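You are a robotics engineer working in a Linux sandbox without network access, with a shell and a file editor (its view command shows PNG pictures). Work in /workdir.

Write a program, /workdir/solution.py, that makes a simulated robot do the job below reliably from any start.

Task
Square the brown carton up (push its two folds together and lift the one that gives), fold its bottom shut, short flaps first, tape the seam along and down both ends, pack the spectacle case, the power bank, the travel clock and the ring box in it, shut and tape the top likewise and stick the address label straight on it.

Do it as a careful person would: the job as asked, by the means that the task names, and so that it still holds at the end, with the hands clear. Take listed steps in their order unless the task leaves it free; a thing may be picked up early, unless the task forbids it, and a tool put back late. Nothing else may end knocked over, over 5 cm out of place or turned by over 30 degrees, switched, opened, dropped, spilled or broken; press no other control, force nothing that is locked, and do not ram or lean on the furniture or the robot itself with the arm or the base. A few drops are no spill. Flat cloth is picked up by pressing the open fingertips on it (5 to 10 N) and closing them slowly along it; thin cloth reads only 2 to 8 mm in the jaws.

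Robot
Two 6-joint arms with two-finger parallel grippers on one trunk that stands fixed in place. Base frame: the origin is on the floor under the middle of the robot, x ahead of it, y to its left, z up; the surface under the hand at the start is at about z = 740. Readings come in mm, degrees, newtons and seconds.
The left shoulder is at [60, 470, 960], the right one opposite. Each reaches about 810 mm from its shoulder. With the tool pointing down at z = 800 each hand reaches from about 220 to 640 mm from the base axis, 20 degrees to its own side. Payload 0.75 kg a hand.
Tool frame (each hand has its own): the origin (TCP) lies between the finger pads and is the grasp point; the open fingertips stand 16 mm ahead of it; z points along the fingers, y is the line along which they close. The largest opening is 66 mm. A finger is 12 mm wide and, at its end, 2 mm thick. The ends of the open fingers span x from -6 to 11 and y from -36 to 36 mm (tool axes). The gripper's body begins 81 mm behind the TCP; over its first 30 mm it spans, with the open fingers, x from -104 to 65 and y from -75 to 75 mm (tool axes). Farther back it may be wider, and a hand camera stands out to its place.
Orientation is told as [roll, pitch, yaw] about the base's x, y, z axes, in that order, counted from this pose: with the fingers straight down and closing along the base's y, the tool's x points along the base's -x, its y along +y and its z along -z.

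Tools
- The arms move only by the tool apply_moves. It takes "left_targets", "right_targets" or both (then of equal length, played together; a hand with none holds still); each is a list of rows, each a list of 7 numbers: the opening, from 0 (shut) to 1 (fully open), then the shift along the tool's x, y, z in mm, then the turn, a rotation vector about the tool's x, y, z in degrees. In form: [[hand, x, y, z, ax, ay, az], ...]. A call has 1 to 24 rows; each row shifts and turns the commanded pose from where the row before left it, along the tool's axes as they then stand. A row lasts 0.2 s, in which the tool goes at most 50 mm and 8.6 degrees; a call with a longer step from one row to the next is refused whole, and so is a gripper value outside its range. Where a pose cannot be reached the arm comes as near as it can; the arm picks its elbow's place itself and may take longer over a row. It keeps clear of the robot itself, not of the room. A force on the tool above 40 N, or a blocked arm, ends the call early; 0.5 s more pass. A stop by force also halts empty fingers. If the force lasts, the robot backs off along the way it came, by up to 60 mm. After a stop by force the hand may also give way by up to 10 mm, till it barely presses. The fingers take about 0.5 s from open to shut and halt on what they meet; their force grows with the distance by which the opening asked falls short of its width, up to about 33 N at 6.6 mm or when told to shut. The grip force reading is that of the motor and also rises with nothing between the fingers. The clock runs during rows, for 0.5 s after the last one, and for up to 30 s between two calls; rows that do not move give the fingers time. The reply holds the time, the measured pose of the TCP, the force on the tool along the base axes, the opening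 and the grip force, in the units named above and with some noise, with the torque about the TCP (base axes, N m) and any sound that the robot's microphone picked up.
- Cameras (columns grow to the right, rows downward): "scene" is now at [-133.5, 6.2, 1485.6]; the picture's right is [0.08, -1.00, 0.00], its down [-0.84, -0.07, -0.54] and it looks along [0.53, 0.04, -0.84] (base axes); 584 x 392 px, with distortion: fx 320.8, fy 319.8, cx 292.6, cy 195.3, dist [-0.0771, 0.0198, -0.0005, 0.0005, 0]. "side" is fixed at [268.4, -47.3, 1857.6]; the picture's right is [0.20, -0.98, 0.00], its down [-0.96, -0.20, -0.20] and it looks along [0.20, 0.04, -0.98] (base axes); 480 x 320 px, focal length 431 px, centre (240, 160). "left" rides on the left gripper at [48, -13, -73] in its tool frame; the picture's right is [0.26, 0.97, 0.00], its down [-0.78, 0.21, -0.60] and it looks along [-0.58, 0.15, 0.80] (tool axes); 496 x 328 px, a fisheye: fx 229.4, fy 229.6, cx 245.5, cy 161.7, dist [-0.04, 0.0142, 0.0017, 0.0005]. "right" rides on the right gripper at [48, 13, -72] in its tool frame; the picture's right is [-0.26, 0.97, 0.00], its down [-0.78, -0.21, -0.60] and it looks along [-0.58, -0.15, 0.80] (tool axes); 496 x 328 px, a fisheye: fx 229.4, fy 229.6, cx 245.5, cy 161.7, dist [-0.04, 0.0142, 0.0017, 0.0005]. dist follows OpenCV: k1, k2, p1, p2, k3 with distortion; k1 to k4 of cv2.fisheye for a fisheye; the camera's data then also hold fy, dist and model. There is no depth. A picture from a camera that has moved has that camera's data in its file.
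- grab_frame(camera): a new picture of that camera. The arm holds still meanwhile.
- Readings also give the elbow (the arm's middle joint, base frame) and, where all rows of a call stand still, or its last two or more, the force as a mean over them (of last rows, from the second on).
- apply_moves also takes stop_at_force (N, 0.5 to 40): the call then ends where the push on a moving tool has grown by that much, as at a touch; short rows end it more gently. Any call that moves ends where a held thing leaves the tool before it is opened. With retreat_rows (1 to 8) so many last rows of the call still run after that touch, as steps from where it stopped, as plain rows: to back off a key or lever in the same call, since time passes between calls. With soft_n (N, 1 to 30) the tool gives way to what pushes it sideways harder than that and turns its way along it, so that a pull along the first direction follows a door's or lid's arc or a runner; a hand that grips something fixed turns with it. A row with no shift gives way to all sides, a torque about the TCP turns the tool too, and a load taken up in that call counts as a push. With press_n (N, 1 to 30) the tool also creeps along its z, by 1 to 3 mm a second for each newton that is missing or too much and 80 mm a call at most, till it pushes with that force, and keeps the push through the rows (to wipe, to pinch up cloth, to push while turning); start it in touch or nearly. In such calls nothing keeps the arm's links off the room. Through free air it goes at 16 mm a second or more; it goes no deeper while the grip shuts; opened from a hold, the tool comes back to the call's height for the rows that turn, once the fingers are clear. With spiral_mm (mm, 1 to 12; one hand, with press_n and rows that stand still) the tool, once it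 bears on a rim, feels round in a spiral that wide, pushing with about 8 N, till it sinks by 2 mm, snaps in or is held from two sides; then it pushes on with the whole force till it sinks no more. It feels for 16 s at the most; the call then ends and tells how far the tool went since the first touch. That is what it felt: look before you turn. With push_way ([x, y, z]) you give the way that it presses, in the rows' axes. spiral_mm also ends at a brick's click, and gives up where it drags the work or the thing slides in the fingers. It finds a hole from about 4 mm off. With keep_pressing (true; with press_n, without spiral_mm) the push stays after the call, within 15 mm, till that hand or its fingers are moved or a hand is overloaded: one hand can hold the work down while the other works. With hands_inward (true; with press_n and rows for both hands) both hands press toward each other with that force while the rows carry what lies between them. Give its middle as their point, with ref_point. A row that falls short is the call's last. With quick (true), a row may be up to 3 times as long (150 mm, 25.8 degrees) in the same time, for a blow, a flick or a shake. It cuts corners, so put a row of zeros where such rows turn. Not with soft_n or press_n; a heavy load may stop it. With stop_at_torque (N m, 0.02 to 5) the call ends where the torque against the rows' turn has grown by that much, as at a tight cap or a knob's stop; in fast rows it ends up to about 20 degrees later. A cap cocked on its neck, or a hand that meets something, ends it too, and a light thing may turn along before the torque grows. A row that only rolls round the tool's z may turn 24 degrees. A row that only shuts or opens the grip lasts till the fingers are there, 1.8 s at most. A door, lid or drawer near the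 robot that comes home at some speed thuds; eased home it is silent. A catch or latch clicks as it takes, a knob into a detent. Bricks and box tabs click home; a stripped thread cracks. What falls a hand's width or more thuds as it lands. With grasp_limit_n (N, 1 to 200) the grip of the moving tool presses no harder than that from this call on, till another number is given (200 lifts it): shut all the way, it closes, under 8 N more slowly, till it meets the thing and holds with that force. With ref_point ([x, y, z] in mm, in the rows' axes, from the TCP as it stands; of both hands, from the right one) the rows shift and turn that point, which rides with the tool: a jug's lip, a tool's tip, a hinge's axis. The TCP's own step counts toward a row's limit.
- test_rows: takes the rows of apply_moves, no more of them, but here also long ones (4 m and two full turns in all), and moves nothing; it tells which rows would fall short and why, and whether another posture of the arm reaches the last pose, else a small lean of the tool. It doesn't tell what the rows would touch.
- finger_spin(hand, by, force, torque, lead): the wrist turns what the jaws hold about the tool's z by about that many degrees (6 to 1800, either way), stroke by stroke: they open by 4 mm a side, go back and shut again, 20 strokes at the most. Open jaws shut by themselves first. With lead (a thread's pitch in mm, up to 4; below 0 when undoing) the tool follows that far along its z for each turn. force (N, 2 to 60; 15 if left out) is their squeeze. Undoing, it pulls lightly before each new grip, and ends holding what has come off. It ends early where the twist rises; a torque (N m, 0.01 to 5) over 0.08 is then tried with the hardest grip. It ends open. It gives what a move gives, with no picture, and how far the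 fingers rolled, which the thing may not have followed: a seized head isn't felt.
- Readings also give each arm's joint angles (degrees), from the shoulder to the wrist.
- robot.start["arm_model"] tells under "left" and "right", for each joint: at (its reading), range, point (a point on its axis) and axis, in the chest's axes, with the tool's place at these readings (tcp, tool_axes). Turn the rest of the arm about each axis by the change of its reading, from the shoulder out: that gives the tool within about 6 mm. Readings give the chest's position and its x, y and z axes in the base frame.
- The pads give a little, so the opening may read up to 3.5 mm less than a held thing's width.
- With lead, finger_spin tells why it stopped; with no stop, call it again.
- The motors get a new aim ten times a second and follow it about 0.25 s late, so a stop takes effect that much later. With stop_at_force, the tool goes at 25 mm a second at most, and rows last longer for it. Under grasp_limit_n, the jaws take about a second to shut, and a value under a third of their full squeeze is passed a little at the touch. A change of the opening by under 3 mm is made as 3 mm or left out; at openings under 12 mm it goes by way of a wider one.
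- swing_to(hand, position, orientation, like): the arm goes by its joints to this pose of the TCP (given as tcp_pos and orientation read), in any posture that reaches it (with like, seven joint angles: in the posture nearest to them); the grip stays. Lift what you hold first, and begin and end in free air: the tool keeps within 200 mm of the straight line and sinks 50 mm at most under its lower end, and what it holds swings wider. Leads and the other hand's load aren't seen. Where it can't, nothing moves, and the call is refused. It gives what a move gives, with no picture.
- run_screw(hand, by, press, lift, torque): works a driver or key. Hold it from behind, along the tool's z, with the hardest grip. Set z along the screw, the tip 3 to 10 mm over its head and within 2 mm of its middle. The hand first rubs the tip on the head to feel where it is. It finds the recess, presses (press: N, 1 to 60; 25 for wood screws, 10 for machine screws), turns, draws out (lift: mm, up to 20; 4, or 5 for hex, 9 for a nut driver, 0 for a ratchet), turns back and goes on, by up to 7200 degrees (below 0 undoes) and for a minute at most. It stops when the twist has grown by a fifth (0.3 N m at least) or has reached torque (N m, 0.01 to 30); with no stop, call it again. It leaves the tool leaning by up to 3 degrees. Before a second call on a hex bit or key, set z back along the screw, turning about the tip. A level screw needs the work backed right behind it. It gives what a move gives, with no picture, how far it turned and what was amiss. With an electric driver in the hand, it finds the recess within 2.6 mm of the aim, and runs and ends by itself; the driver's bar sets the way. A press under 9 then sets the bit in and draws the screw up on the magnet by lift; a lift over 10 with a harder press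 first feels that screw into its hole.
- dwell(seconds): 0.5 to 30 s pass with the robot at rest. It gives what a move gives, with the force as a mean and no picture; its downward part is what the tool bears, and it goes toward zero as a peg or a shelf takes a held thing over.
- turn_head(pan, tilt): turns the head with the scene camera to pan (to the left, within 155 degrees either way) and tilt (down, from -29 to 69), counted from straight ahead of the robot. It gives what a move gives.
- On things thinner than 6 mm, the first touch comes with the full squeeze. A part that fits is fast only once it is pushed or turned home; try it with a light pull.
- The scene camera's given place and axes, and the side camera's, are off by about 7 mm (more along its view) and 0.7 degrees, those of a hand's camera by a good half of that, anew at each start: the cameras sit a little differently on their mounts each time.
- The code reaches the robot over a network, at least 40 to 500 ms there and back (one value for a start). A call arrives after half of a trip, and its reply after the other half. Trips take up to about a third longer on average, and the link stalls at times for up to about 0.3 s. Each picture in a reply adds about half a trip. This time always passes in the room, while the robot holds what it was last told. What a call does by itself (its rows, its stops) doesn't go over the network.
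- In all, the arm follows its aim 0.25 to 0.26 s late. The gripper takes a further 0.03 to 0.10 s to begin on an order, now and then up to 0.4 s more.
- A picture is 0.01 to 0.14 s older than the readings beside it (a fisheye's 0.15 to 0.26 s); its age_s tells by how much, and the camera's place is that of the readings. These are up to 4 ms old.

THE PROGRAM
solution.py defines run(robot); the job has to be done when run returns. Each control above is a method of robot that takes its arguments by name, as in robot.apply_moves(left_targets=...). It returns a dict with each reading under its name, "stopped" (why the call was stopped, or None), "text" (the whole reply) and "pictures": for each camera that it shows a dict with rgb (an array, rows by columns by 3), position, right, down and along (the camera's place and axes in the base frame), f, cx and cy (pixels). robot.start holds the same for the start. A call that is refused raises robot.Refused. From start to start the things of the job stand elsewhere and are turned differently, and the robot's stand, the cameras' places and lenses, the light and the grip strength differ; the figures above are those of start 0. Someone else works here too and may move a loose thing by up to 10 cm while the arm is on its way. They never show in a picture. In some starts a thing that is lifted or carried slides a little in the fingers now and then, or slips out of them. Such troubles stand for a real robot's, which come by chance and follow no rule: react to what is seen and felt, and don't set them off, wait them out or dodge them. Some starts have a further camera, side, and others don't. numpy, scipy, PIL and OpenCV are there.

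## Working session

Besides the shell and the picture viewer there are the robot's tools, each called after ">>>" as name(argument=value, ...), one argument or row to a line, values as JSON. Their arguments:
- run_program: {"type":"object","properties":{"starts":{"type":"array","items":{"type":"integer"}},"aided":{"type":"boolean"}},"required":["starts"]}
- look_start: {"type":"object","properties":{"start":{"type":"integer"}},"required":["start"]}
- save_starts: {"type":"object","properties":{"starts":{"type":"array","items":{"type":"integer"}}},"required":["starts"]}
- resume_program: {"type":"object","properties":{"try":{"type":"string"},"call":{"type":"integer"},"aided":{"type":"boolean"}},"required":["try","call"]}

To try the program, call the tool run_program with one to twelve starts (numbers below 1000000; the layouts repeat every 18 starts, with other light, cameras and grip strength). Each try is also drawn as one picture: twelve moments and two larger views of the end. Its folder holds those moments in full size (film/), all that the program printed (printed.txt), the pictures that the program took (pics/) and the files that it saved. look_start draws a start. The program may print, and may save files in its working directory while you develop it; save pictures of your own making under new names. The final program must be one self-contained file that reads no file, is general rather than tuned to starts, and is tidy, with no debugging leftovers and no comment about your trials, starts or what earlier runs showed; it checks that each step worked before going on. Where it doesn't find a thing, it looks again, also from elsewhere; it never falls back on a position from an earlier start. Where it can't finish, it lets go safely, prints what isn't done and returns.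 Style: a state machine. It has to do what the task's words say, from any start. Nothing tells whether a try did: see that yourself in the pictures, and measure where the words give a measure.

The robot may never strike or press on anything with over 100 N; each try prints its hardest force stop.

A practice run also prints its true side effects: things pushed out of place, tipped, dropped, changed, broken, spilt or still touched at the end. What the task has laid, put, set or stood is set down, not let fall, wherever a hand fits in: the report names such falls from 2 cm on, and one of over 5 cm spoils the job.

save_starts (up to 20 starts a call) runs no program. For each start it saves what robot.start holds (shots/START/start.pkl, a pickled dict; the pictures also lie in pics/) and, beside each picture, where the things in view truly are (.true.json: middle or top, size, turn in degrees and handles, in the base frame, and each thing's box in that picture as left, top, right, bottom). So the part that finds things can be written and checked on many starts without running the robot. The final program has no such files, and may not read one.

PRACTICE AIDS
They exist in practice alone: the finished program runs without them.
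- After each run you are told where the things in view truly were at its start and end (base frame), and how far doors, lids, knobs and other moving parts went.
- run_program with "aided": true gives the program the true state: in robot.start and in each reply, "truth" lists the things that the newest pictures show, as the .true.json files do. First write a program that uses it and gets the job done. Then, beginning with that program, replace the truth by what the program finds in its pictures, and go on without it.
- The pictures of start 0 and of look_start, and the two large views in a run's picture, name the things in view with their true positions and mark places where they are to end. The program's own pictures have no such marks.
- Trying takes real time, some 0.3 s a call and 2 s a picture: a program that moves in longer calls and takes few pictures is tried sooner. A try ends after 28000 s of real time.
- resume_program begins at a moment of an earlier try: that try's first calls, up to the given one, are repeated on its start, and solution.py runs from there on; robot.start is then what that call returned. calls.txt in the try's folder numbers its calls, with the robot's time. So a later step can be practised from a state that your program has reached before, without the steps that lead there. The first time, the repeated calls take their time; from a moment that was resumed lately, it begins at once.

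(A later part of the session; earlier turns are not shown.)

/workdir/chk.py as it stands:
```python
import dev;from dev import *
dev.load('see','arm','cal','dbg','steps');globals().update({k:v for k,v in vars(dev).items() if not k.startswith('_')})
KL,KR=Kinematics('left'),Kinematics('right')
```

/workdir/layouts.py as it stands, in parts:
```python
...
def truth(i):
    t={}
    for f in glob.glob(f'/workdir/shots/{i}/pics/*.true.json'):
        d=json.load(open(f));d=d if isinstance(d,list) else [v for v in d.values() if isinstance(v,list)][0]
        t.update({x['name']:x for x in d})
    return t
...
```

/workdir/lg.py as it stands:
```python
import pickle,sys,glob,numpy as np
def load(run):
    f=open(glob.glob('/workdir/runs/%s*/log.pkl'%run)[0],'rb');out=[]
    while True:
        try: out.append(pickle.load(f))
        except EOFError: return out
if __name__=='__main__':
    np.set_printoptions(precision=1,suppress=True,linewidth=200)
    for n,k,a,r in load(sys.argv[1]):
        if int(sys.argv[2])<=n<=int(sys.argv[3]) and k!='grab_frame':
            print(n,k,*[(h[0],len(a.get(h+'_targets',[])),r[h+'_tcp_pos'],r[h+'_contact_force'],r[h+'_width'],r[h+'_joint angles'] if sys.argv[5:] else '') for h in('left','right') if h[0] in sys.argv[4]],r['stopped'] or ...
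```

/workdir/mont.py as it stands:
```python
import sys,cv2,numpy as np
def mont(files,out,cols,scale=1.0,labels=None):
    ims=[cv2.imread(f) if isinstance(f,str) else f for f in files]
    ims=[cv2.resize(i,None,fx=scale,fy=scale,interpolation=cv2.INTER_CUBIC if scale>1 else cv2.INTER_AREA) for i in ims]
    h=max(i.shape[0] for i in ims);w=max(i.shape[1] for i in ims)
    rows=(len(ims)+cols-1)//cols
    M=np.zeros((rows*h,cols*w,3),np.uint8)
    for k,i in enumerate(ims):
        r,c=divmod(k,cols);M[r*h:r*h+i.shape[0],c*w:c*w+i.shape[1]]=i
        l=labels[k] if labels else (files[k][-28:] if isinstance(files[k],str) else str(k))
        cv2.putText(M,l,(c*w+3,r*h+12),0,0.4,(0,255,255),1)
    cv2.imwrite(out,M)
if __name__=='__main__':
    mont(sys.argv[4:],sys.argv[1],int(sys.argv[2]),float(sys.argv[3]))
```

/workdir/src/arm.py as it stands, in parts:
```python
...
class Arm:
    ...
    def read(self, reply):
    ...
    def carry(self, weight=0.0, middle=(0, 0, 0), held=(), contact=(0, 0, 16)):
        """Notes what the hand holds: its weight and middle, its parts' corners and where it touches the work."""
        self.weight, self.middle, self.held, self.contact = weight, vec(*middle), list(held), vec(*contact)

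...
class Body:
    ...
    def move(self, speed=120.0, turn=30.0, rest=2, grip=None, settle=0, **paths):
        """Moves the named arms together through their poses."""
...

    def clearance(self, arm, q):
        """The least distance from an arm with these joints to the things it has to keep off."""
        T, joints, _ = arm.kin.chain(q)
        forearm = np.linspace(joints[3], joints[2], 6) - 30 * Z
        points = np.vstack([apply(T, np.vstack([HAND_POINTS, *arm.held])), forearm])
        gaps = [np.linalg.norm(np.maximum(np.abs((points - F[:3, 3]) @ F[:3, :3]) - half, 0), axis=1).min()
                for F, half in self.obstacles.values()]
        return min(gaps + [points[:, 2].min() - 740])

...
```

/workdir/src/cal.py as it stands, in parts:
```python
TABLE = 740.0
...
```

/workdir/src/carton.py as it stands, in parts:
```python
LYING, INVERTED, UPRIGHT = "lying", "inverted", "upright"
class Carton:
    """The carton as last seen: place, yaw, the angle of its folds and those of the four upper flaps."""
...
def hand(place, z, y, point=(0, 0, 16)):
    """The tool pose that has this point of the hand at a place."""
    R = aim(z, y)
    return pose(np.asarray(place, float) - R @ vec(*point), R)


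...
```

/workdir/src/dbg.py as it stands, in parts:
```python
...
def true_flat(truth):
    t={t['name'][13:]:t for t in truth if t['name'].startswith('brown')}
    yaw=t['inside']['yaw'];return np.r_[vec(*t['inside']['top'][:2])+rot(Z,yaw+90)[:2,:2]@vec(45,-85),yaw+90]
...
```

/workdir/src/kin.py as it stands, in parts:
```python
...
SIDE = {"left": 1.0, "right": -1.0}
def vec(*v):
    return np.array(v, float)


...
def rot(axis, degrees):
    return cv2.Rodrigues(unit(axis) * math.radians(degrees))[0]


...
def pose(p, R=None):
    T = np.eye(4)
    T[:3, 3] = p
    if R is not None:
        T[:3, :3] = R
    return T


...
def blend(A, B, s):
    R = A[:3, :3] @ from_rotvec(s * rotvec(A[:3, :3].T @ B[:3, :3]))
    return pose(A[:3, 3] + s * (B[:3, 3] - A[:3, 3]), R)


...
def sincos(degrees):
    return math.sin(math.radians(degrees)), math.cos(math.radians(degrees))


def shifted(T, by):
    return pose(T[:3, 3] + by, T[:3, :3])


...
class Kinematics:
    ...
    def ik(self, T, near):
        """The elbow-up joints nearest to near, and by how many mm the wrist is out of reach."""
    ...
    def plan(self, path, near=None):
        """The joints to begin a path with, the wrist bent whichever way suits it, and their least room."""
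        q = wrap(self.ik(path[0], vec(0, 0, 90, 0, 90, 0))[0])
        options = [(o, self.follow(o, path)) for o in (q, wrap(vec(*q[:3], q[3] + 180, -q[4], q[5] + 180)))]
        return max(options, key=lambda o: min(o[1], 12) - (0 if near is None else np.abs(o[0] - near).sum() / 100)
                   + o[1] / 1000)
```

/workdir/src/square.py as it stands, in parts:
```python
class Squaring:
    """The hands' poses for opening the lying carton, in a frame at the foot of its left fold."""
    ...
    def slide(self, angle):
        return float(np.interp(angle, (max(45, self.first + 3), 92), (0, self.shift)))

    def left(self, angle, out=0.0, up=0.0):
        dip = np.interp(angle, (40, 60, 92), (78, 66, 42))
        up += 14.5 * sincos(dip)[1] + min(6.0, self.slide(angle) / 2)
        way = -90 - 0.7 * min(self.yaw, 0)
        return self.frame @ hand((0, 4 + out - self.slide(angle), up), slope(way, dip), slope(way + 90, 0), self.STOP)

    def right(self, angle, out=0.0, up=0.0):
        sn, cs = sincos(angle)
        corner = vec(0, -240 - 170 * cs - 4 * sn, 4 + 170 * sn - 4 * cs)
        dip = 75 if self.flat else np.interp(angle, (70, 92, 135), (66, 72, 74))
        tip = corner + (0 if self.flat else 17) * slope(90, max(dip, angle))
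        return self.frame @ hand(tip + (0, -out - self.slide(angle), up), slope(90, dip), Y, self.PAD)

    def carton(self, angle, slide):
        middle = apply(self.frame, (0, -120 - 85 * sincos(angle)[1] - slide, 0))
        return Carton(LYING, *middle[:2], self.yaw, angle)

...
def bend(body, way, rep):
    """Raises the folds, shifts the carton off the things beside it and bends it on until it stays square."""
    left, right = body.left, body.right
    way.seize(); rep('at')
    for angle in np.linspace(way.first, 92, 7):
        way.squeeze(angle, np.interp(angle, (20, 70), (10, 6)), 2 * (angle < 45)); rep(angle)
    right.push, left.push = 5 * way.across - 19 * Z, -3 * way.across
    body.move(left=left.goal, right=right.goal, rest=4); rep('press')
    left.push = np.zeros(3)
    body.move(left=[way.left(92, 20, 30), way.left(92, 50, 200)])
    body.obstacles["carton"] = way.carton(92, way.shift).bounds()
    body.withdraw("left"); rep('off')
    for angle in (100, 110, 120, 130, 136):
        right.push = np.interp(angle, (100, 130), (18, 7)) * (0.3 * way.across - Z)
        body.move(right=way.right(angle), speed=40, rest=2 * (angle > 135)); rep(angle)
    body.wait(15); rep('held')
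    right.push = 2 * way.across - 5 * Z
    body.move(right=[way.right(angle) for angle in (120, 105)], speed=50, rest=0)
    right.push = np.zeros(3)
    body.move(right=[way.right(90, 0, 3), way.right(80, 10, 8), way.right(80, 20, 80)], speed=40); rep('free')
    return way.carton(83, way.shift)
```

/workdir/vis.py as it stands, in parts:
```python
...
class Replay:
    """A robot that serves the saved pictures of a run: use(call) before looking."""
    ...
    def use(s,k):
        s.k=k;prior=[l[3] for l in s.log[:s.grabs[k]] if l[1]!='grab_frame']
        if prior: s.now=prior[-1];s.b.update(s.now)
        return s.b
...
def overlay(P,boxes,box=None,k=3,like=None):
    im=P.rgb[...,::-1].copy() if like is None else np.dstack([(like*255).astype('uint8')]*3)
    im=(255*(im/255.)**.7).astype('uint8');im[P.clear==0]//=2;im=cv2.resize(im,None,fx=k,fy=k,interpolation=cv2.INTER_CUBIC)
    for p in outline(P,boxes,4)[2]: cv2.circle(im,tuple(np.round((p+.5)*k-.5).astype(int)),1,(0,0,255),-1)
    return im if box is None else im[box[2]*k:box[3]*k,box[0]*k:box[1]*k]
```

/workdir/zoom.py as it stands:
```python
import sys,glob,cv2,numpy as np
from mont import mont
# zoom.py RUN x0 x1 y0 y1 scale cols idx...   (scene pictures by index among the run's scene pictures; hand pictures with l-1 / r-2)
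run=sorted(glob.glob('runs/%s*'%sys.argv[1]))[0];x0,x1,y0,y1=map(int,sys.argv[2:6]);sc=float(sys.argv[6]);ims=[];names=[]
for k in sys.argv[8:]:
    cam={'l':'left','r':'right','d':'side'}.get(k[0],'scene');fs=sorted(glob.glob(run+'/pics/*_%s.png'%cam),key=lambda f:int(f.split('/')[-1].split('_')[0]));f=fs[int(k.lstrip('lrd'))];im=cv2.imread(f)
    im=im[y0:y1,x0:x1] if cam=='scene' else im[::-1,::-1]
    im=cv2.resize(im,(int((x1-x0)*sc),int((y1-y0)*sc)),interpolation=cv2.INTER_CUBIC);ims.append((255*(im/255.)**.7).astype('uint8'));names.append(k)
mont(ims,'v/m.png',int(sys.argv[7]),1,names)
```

```bash
cd /workdir; python3 lg.py 068 106 118 lr | cut -c1-170; python3 zoom.py 068 170 430 90 290 2.4 2 7 8
```

```text
106 apply_moves ('l', 5, [329.6, 199.8, 757.4], [0.1, 1.4, 8.2], 0.0, '') ('r', 5, [398.9, -176.1, 823.2], [-3.5, -0.7, -1.3], 66.1, '') 
108 apply_moves ('l', 3, [329.3, 197.1, 758.1], [-5.5, 8.0, -0.1], 0.0, '') ('r', 3, [392.4, -167.0, 824.2], [-1.3, -6.5, 0.2], 66.1, '') 
109 apply_moves ('l', 7, [329.0, 197.3, 757.3], [0.7, 2.5, 6.8], 0.0, '') ('r', 7, [388.7, -152.7, 850.3], [4.2, 0.6, -1.7], 66.1, '') 
110 apply_moves ('l', 4, [329.9, 192.8, 758.4], [6.0, -4.5, -6.9], 0.0, '') ('r', 4, [386.2, -136.9, 875.2], [0.0, -3.3, -5.8], 66.1, '') 
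111 apply_moves ('l', 4, [334.3, 162.4, 762.9], [-4.5, 6.9, 6.5], 0.0, '') ('r', 4, [389.2, -145.3, 893.1], [0.0, -1.0, -7.2], 66.1, '') 
112 apply_moves ('l', 4, [338.7, 135.5, 761.0], [-6.3, 9.1, 5.9], 0.0, '') ('r', 4, [391.9, -148.9, 909.6], [-0.4, -2.7, -5.5], 66.1, '') 
113 apply_moves ('l', 4, [345.4, 110.4, 758.4], [-6.8, 16.2, 8.8], 0.0, '') ('r', 4, [394.0, -151.1, 925.5], [0.7, -8.3, 0.3], 66.1, '') 
114 apply_moves ('l', 4, [354.8, 88.2, 756.9], [-11.0, 30.2, 17.5], 0.0, '') ('r', 4, [401.9, -154.7, 935.1], [-0.7, -19.0, 15.5], 66.7, '') 
116 apply_moves ('l', 5, [355.3, 87.9, 756.9], [-3.7, 18.8, 4.5], 0.0, '') ('r', 5, [400.4, -153.8, 934.3], [6.1, -14.2, 26.5], 66.7, '') 
117 apply_moves ('l', 11, [342.3, 125.8, 957.0], [-3.0, 0.1, -4.0], 0.0, '') ('r', 0, [392.2, -149.8, 920.4], [5.9, -2.9, 15.0], 66.1, '') 
118 apply_moves ('l', 24, [419.3, 429.0, 1179.6], [2.2, -0.5, -5.4], 0.0, '') ('r', 0, [391.9, -149.4, 920.4], [4.1, -2.1, 14.0], 66.1, '') 
```

View /workdir/v/m.png

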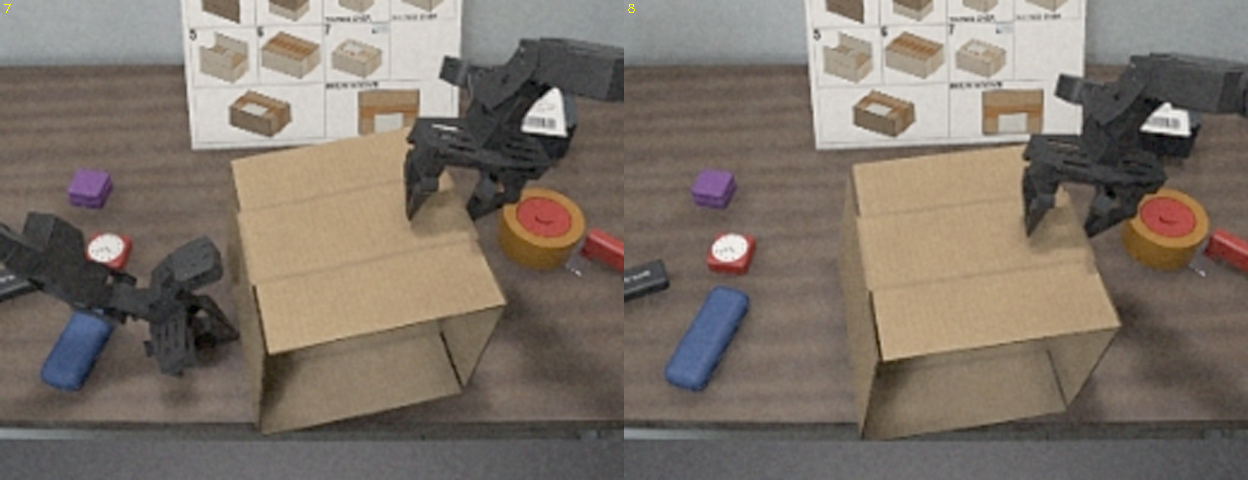

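```bash
cd /workdir
python3 - <<'E'
s=open('src/square.py').read()
s=s.replace("np.interp(angle, (70, 92, 135), (66, 72, 74))","np.interp(angle, (91.9, 92, 135), (63, 72, 74))")
s=s.replace("np.linspace(way.first, 92, 7)","np.linspace(way.first, 91, 7)")
s=s.replace("body.move(left=left.goal, right=right.goal, rest=4)","body.move(left=left.goal, right=way.right(92), turn=15, rest=3)")
s=s.replace("min(6.0, self.slide(angle) / 2)","min(9.0, self.slide(angle) / 2)")
open('src/square.py','w').write(s)
s=open('src/arm.py').read()
s=s.replace('''    def clearance(self, arm, q):
        """The least distance from an arm with these joints to the things it has to keep off."""''','''    def rate(self, name, path, ignore=("carton",)):
        """The least room that an arm has on a path, from its joints' limits and from obstacles."""
        arm = self.arms[name]
        q, room = arm.kin.plan(path)
        for T in path if room > 0 else ():
            q = arm.kin.ik(T, q)[0]
            room = min(room, self.clearance(arm, q, ignore) + 5)
        return room

    def clearance(self, arm, q, ignore=()):
        """The least distance from an arm with these joints to the things it has to keep off."""''')
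s=s.replace("for F, half in self.obstacles.values()]","for key, (F, half) in self.obstacles.items() if key not in ignore]")
open('src/arm.py','w').write(s)
E
cat > src/carry.py <<'E'
BENCH = (400.0, -55.0, 148.0)


def pinch(frame, side, end, lean, across, flip, back=0.0):
    """A hand on the short flap at one side and end of the carton, leaning in the flap's plane."""
    sn, cs = sincos(lean)
    way = vec(0, sn, -end * cs)
    return frame @ hand(vec(122 * side, across, 97 * end) - back * way, way, flip * X)


def plan_carry(body, frames, end):
    """The best way for each hand to pinch a short flap and follow it through these frames, and its room."""
    paths, rooms = {}, []
    for name, side in SIDE.items():
        options = []
        for lean in (0, -15, 15, -30, 30, -45):
            for flip in (1, -1):
                grasp = (side, end, lean, -0.6 * lean, flip)
                path = [pinch(frames[0], *grasp, 70)] + [pinch(F, *grasp) for F in frames] + [pinch(frames[-1], *grasp, 55)]
                options.append((min(body.rate(name, path), 25) - abs(lean) / 10, path, lean, flip))
        room, paths[name], *rest = max(options, key=lambda option: option[0])
        rooms.append((round(room), *rest))
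    return paths, rooms


def stand_frames(carton, place):
    """The lying carton's way up onto its top flaps at a place."""
    start = carton.frame
    frames = [start, shifted(start, 30 * Z)]
    for share, rise in ((0.2, 66), (0.4, 86), (0.6, 92), (0.8, 84), (1.0, 62), (1.0, 46)):
        middle = carton.middle[:2] + min(1.0, 1.5 * share) * (vec(*place[:2]) - carton.middle[:2])
        heading = carton.yaw + share ** 2 * (place[2] - 90 - carton.yaw)
        frames.append(pose((*middle, TABLE + 89 + rise), rot(Z, heading) @ rot(Y, 90 * share) @ np.column_stack([Y, Z, X])))
    return frames
E
echo "see arm cal carton square carry" > parts.txt
cat > /tmp/a.py <<'E'
import sys,time;sys.path.insert(0,'/workdir')
from vis import *
from layouts import truth
r=Replay('068','068_start12');b=r.b
for i in(0,1,2,3,4,5,9,11,12,13,15,16):
    f=true_flat(list(truth(i).values()));c=Squaring(b,Carton(LYING,*f,2)).carton(90,122);t=time.time()
    print(i,c.x[:3].round(),*[plan_carry(b,stand_frames(c,p),-1)[1] for p in(BENCH,(380,-20,120))],round(time.time()-t,1))
E
python3 /tmp/a.py
```

```text
Traceback (most recent call last):
  File "/tmp/a.py", line 7, in <module>
    print(i,c.x[:3].round(),*[plan_carry(b,stand_frames(c,p),-1)[1] for p in(BENCH,(380,-20,120))],round(time.time()-t,1))
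                              ~~~~~~~~~~^^^^^^^^^^^^^^^^^^^^^^^^
  File "/workdir/src/carry.py", line 19, in plan_carry
    path = [pinch(frames[0], *grasp, 70)] + [pinch(F, *grasp) for F in frames] + [pinch(frames[-1], *grasp, 55)]
            ~~~~~^^^^^^^^^^^^^^^^^^^^^^^
  File "/workdir/src/steps.py", line 6, in pinch
    R=aim(z,f*Y);return K@pose(vec(end*95,s*122,w)-(16+back)*R[:,2],R)
  File "/workdir/src/kin.py", line 61, in aim
    return np.column_stack([np.cross(y, z), y, z])
                            ~~~~~~~~^^^^^^
ValueError: At least one array has zero dimension
```

```bash
cd /workdir; mv src/steps.py src/e[0-9].py src/e1[0-9].py src/e2[0-6].py src_old/; echo "from vis import *
KL,KR=Kinematics('left'),Kinematics('right')" > chk.py
python3 - <<'E'
import re
s=open('src/dbg.py').read()
for name in('tell','tip','dirn','campose','at','walls','gunpose','gun_at','gun','parts','where','fl'):
    s=re.sub(r'^def %s\(.*?(?=^def |\Z)'%name,'',s,flags=re.S|re.M)
open('src/dbg.py','w').write(s)
E
grep -n '^def\|^class' src/dbg.py | cut -c1-40 | tr '\n' ' '; python3 /tmp/a.py
```

```text
3:class Spy: 17:def T_(spy, name): 20:def save(b, name, **extra): 25:def begin(robot): 39:def true_flat(truth): 42:def tr(b): 45:def reporter(b,look=(),show=True): 50:def world(b,c): 0 [ 466. -103.   -5.] [(22, -30, 1), (-26, 0, 1)] [(20, -30, 1), (0, 0, 1)] 0.5
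1 [445. -77.   0.] [(22, -30, 1), (-26, 0, 1)] [(20, -30, 1), (-2, 0, 1)] 0.5
2 [404. -95. -29.] [(22, -30, 1), (-2, 15, 1)] [(20, -30, 1), (5, 0, 1)] 0.5
3 [ 491. -109.   -4.] [(22, -30, 1), (-26, 0, 1)] [(22, -15, 1), (-2, 0, 1)] 0.6
4 [412. -86.  12.] [(20, -45, 1), (-18, 30, -1)] [(12, -45, 1), (-5, 0, 1)] 0.4
5 [ 445. -111.   -9.] [(22, -30, 1), (-6, 15, 1)] [(20, -30, 1), (2, 0, 1)] 0.5
9 [403. -81. -21.] [(22, -30, 1), (-12, 15, -1)] [(20, -30, 1), (5, 0, 1)] 0.5
11 [ 417. -100.  -13.] [(22, -30, 1), (-11, 30, 1)] [(20, -30, 1), (5, 0, 1)] 0.5
12 [376. -57.  11.] [(20, -45, 1), (-26, 0, 1)] [(12, -45, 1), (-5, 0, 1)] 0.4
13 [414. -77.  -4.] [(22, -30, 1), (-6, 15, 1)] [(20, -30, 1), (2, 0, 1)] 0.5
15 [469. -78.  -3.] [(22, -30, 1), (-26, 0, 1)] [(20, -30, 1), (2, 0, 1)] 0.5
16 [395. -73.  17.] [(20, -45, 1), (-15, 30, -1)] [(12, -45, 1), (-5, 0, 1)] 0.5
```

```bash
cd /workdir; cat >> src/carry.py <<'E'


def slide_frames(carton, place):
    """The standing carton's way to another place, just above the table."""
    start = carton.frame if carton.stance == UPRIGHT else carton.frame
    goal = pose((*place[:2], start[2, 3]), rot(Z, place[2]))
    return [start] + [shifted(blend(start, goal, share), 15 * Z) for share in (0, 0.33, 0.67, 1)] + [shifted(goal, -Z)]
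E
cat > /tmp/a.py <<'E'
import sys,time;sys.path.insert(0,'/workdir')
from vis import *
from layouts import truth
r=Replay('068','068_start12');b=r.b;C=[]
for i in(0,2,3,4,5,9,12,16):
    f=true_flat(list(truth(i).values()));C.append(Squaring(b,Carton(LYING,*f,2)).carton(90,122))
for p in((340,0,90),(380,0,90),(420,0,90),(380,-40,90),(380,-40,100),(350,-40,100),(380,-40,75)):
    print(p,[min(x[0] for x in plan_carry(b,stand_frames(c,p),-1)[1]) for c in C],plan_carry(b,slide_frames(Carton(INVERTED,*p),BENCH),1)[1],flush=True)
for p in((340,0,90),(380,0,90),(380,60,90),(380,-40,110)):print(p,plan_carry(b,slide_frames(Carton(UPRIGHT,*p),BENCH),1)[1])
E
python3 /tmp/a.py
```

```text
(340, 0, 90) [4, 5, 8, 4, 4, 4, 4, 4] [(16, 0, 1), (24, -15, 1)]
(380, 0, 90) [4, 5, 6, 4, 4, 4, 4, 4] [(16, 0, 1), (24, -15, 1)]
(420, 0, 90) [0, -1, -2, -5, 2, 3, -5, -5] [(16, 0, 1), (24, -15, 1)]
(380, -40, 90) [4, -1, 5, 4, 4, 3, 4, 1] [(16, 0, 1), (24, -15, 1)]
(380, -40, 100) [4, 5, 5, 4, 4, 4, 4, 4] [(16, 0, 1), (24, -15, 1)]
(350, -40, 100) [4, 5, 8, 4, 4, 4, 4, 4] [(16, 0, 1), (24, -15, 1)]
(380, -40, 75) [5, -1, 5, 5, 5, 3, 5, 1] [(0, 0, 1), (24, -15, 1)]
(340, 0, 90) [(25, 0, 1), (24, -15, 1)]
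(380, 0, 90) [(25, 0, 1), (24, -15, 1)]
(380, 60, 90) [(25, 0, 1), (24, -15, 1)]
(380, -40, 110) [(25, 0, 1), (24, -15, 1)]
```

```bash
cd /workdir; cat > /tmp/a.py <<'E'
import sys,time;sys.path.insert(0,'/workdir')
from vis import *
from layouts import truth
r=Replay('068','068_start12');b=r.b;C=[]
np.set_printoptions(precision=0)
for i in(3,12):
    f=true_flat(list(truth(i).values()));c=Squaring(b,Carton(LYING,*f,2)).carton(90,122);fr=stand_frames(c,(350,-20,95))
    for lean in(-15,-30):
      for flip in(1,-1):
        g=(-1,-1,lean,-.6*lean,flip);path=[pinch(fr[0],*g,70)]+[pinch(F,*g) for F in fr]+[pinch(fr[-1],*g,55)]
        q,room=b.right.kin.plan(path);out=[]
        for T in path: q=b.right.kin.ik(T,q)[0];out.append((q,round(b.clearance(b.right,q,('carton',))),round(b.right.kin.room(q,T))))
        print(i,lean,flip,round(room),*[out[k] for k in(0,1,5,8,9)])
E
python3 /tmp/a.py | sed 's/array//g; s/\.,/,/g; s/  */ /g'
```

```text
3 -15 1 10 (([ 79, 27, 137, -93, 74, 164.]), 13, 11) (([ 66, 32, 133, -106, 71, 165.]), 31, 10) (([ 61, 2, 98, -20, 71, 67.]), 217, 55) (([43, 29, 64, 9, 99, 38.]), 232, 27) (([ 42, 32, 48, 9, 112, 39.]), 278, 14)
3 -15 -1 14 (([ 79, 27, 137, -93, 74, -16.]), 0, 41) (([ 66, 32, 133, -106, 71, -15.]), 22, 38) (([ 61, 2, 98, -20, 71, -113.]), 217, 55) (([ 43, 29, 64, 9, 99, -142.]), 232, 27) (([ 42, 32, 48, 9, 112, -141.]), 278, 14)
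3 -30 1 -13 (([ 73, 11, 137, -83, 59, 142.]), 51, 33) (([ 62, 20, 133, -97, 53, 148.]), 77, 27) (([54, 8, 87, -5, 82, 55.]), 225, 44) (([ 39, 42, 45, 18, 118, 39.]), 232, 8) (([ 37, 50, 23, 20, 132, 43.]), 263, -13)
3 -30 -1 -13 (([ 73, 11, 137, -83, 59, -38.]), 14, 41) (([ 62, 20, 133, -97, 53, -32.]), 14, 45) (([ 54, 8, 87, -5, 82, -125.]), 225, 44) (([ 39, 42, 45, 18, 118, -141.]), 232, 8) (([ 37, 50, 23, 20, 132, -137.]), 263, -13)
12 -15 1 2 (([ 97, 25, 147, -92, 75, 171.]), 0, 4) (([ 80, 30, 143, -109, 73, 173.]), 0, 2) (([ 59, 1, 100, -18, 67, 55.]), 220, 59) (([43, 29, 64, 9, 99, 38.]), 232, 27) (([ 42, 32, 48, 9, 112, 39.]), 278, 14)
12 -15 -1 14 (([ 97, 25, 147, -92, 75, -9.]), 0, 31) (([ 80, 30, 143, -109, 73, -7.]), 0, 35) (([ 59, 1, 100, -18, 67, -125.]), 220, 50) (([ 43, 29, 64, 9, 99, -142.]), 232, 27) (([ 42, 32, 48, 9, 112, -141.]), 278, 14)
12 -30 1 -13 (([ 90, 5, 147, -84, 59, 147.]), 37, 28) (([ 76, 15, 143, -102, 53, 155.]), 12, 20) (([52, 8, 86, -4, 81, 44.]), 228, 45) (([ 39, 42, 45, 18, 118, 39.]), 232, 8) (([ 37, 50, 23, 20, 132, 43.]), 263, -13)
12 -30 -1 -13 (([ 90, 5, 147, -84, 59, -33.]), 14, 31) (([ 76, 15, 143, -102, 53, -25.]), 0, 35) (([ 52, 8, 86, -4, 81, -136.]), 228, 39) (([ 39, 42, 45, 18, 118, -141.]), 232, 8) (([ 37, 50, 23, 20, 132, -137.]), 263, -13)
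```

```bash
cd /workdir; python3 - <<'E'
s=open('src/carry.py').read()
s=s.replace("""                path = [pinch(frames[0], *grasp, 70)] + [pinch(F, *grasp) for F in frames] + [pinch(frames[-1], *grasp, 55)]
""","""                path = [pinch(frames[0], *grasp, 62)] + [pinch(F, *grasp) for F in frames]
                path.append(shifted(path[-1], 50 * Z))
""").replace("(0, -15, 15, -30, 30, -45)","(0, -15, 15, -24, -32, 30, -42)")
open('src/carry.py','w').write(s)
E
cat > /tmp/a.py <<'E'
import sys,time;sys.path.insert(0,'/workdir')
from vis import *
from layouts import truth
r=Replay('068','068_start12');b=r.b;C=[]
for i in(0,2,3,4,5,9,12,16):
    f=true_flat(list(truth(i).values()));C.append(Squaring(b,Carton(LYING,*f,2)).carton(90,122))
for p in((340,-20,90),(340,-50,90),(340,-50,100),(360,-50,80),(360,-70,100)):
    print(p,[tuple(x[0] for x in plan_carry(b,stand_frames(c,p),-1)[1]) for c in C],plan_carry(b,slide_frames(Carton(INVERTED,*p),BENCH),1)[1],flush=True)
E
python3 /tmp/a.py
```

```text
(340, -20, 90) [(15, 10), (8, 5), (15, 10), (5, 5), (7, 10), (4, 5), (5, 4), (4, 4)] [(18, 0, 1), (24, -15, 1)]
(340, -50, 90) [(10, 12), (8, 5), (10, 12), (5, 5), (7, 12), (4, 5), (5, 4), (4, 4)] [(18, 0, 1), (24, -15, 1)]
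(340, -50, 100) [(18, 5), (10, 5), (18, 8), (5, 5), (10, 5), (10, 5), (5, 4), (4, 4)] [(18, 0, 1), (24, -15, 1)]
(360, -50, 80) [(5, 16), (-1, 9), (5, 16), (5, 9), (5, 15), (3, 9), (5, 9), (1, 9)] [(16, 0, 1), (24, -15, 1)]
(360, -70, 100) [(6, 4), (6, 5), (6, 8), (5, 4), (6, 4), (4, 5), (5, 4), (4, 4)] [(18, 0, 1), (24, -15, 1)]
```

```bash
cd /workdir && ls && wc -l src/*.py
```

```text
__pycache__
an1.py
an2.py
an3.py
an4.py
an5.py
an6.py
an7.py
chk.py
design.py
dev.py
g1.py
k1.py
k2.py
last.sh
layouts.py
lg.py
mk.sh
mock.py
mont.py
parts.txt
pics
rot.py
runs
shots
solution.py
src
src_old
start0
tab.py
v
vis.py
zoom.py
  314 src/arm.py
  107 src/cal.py
   57 src/cam.py
   42 src/carry.py
   56 src/carton.py
   51 src/dbg.py
   10 src/e27.py
   13 src/e28.py
  177 src/kin.py
  184 src/see.py
   95 src/square.py
 1106 total
```

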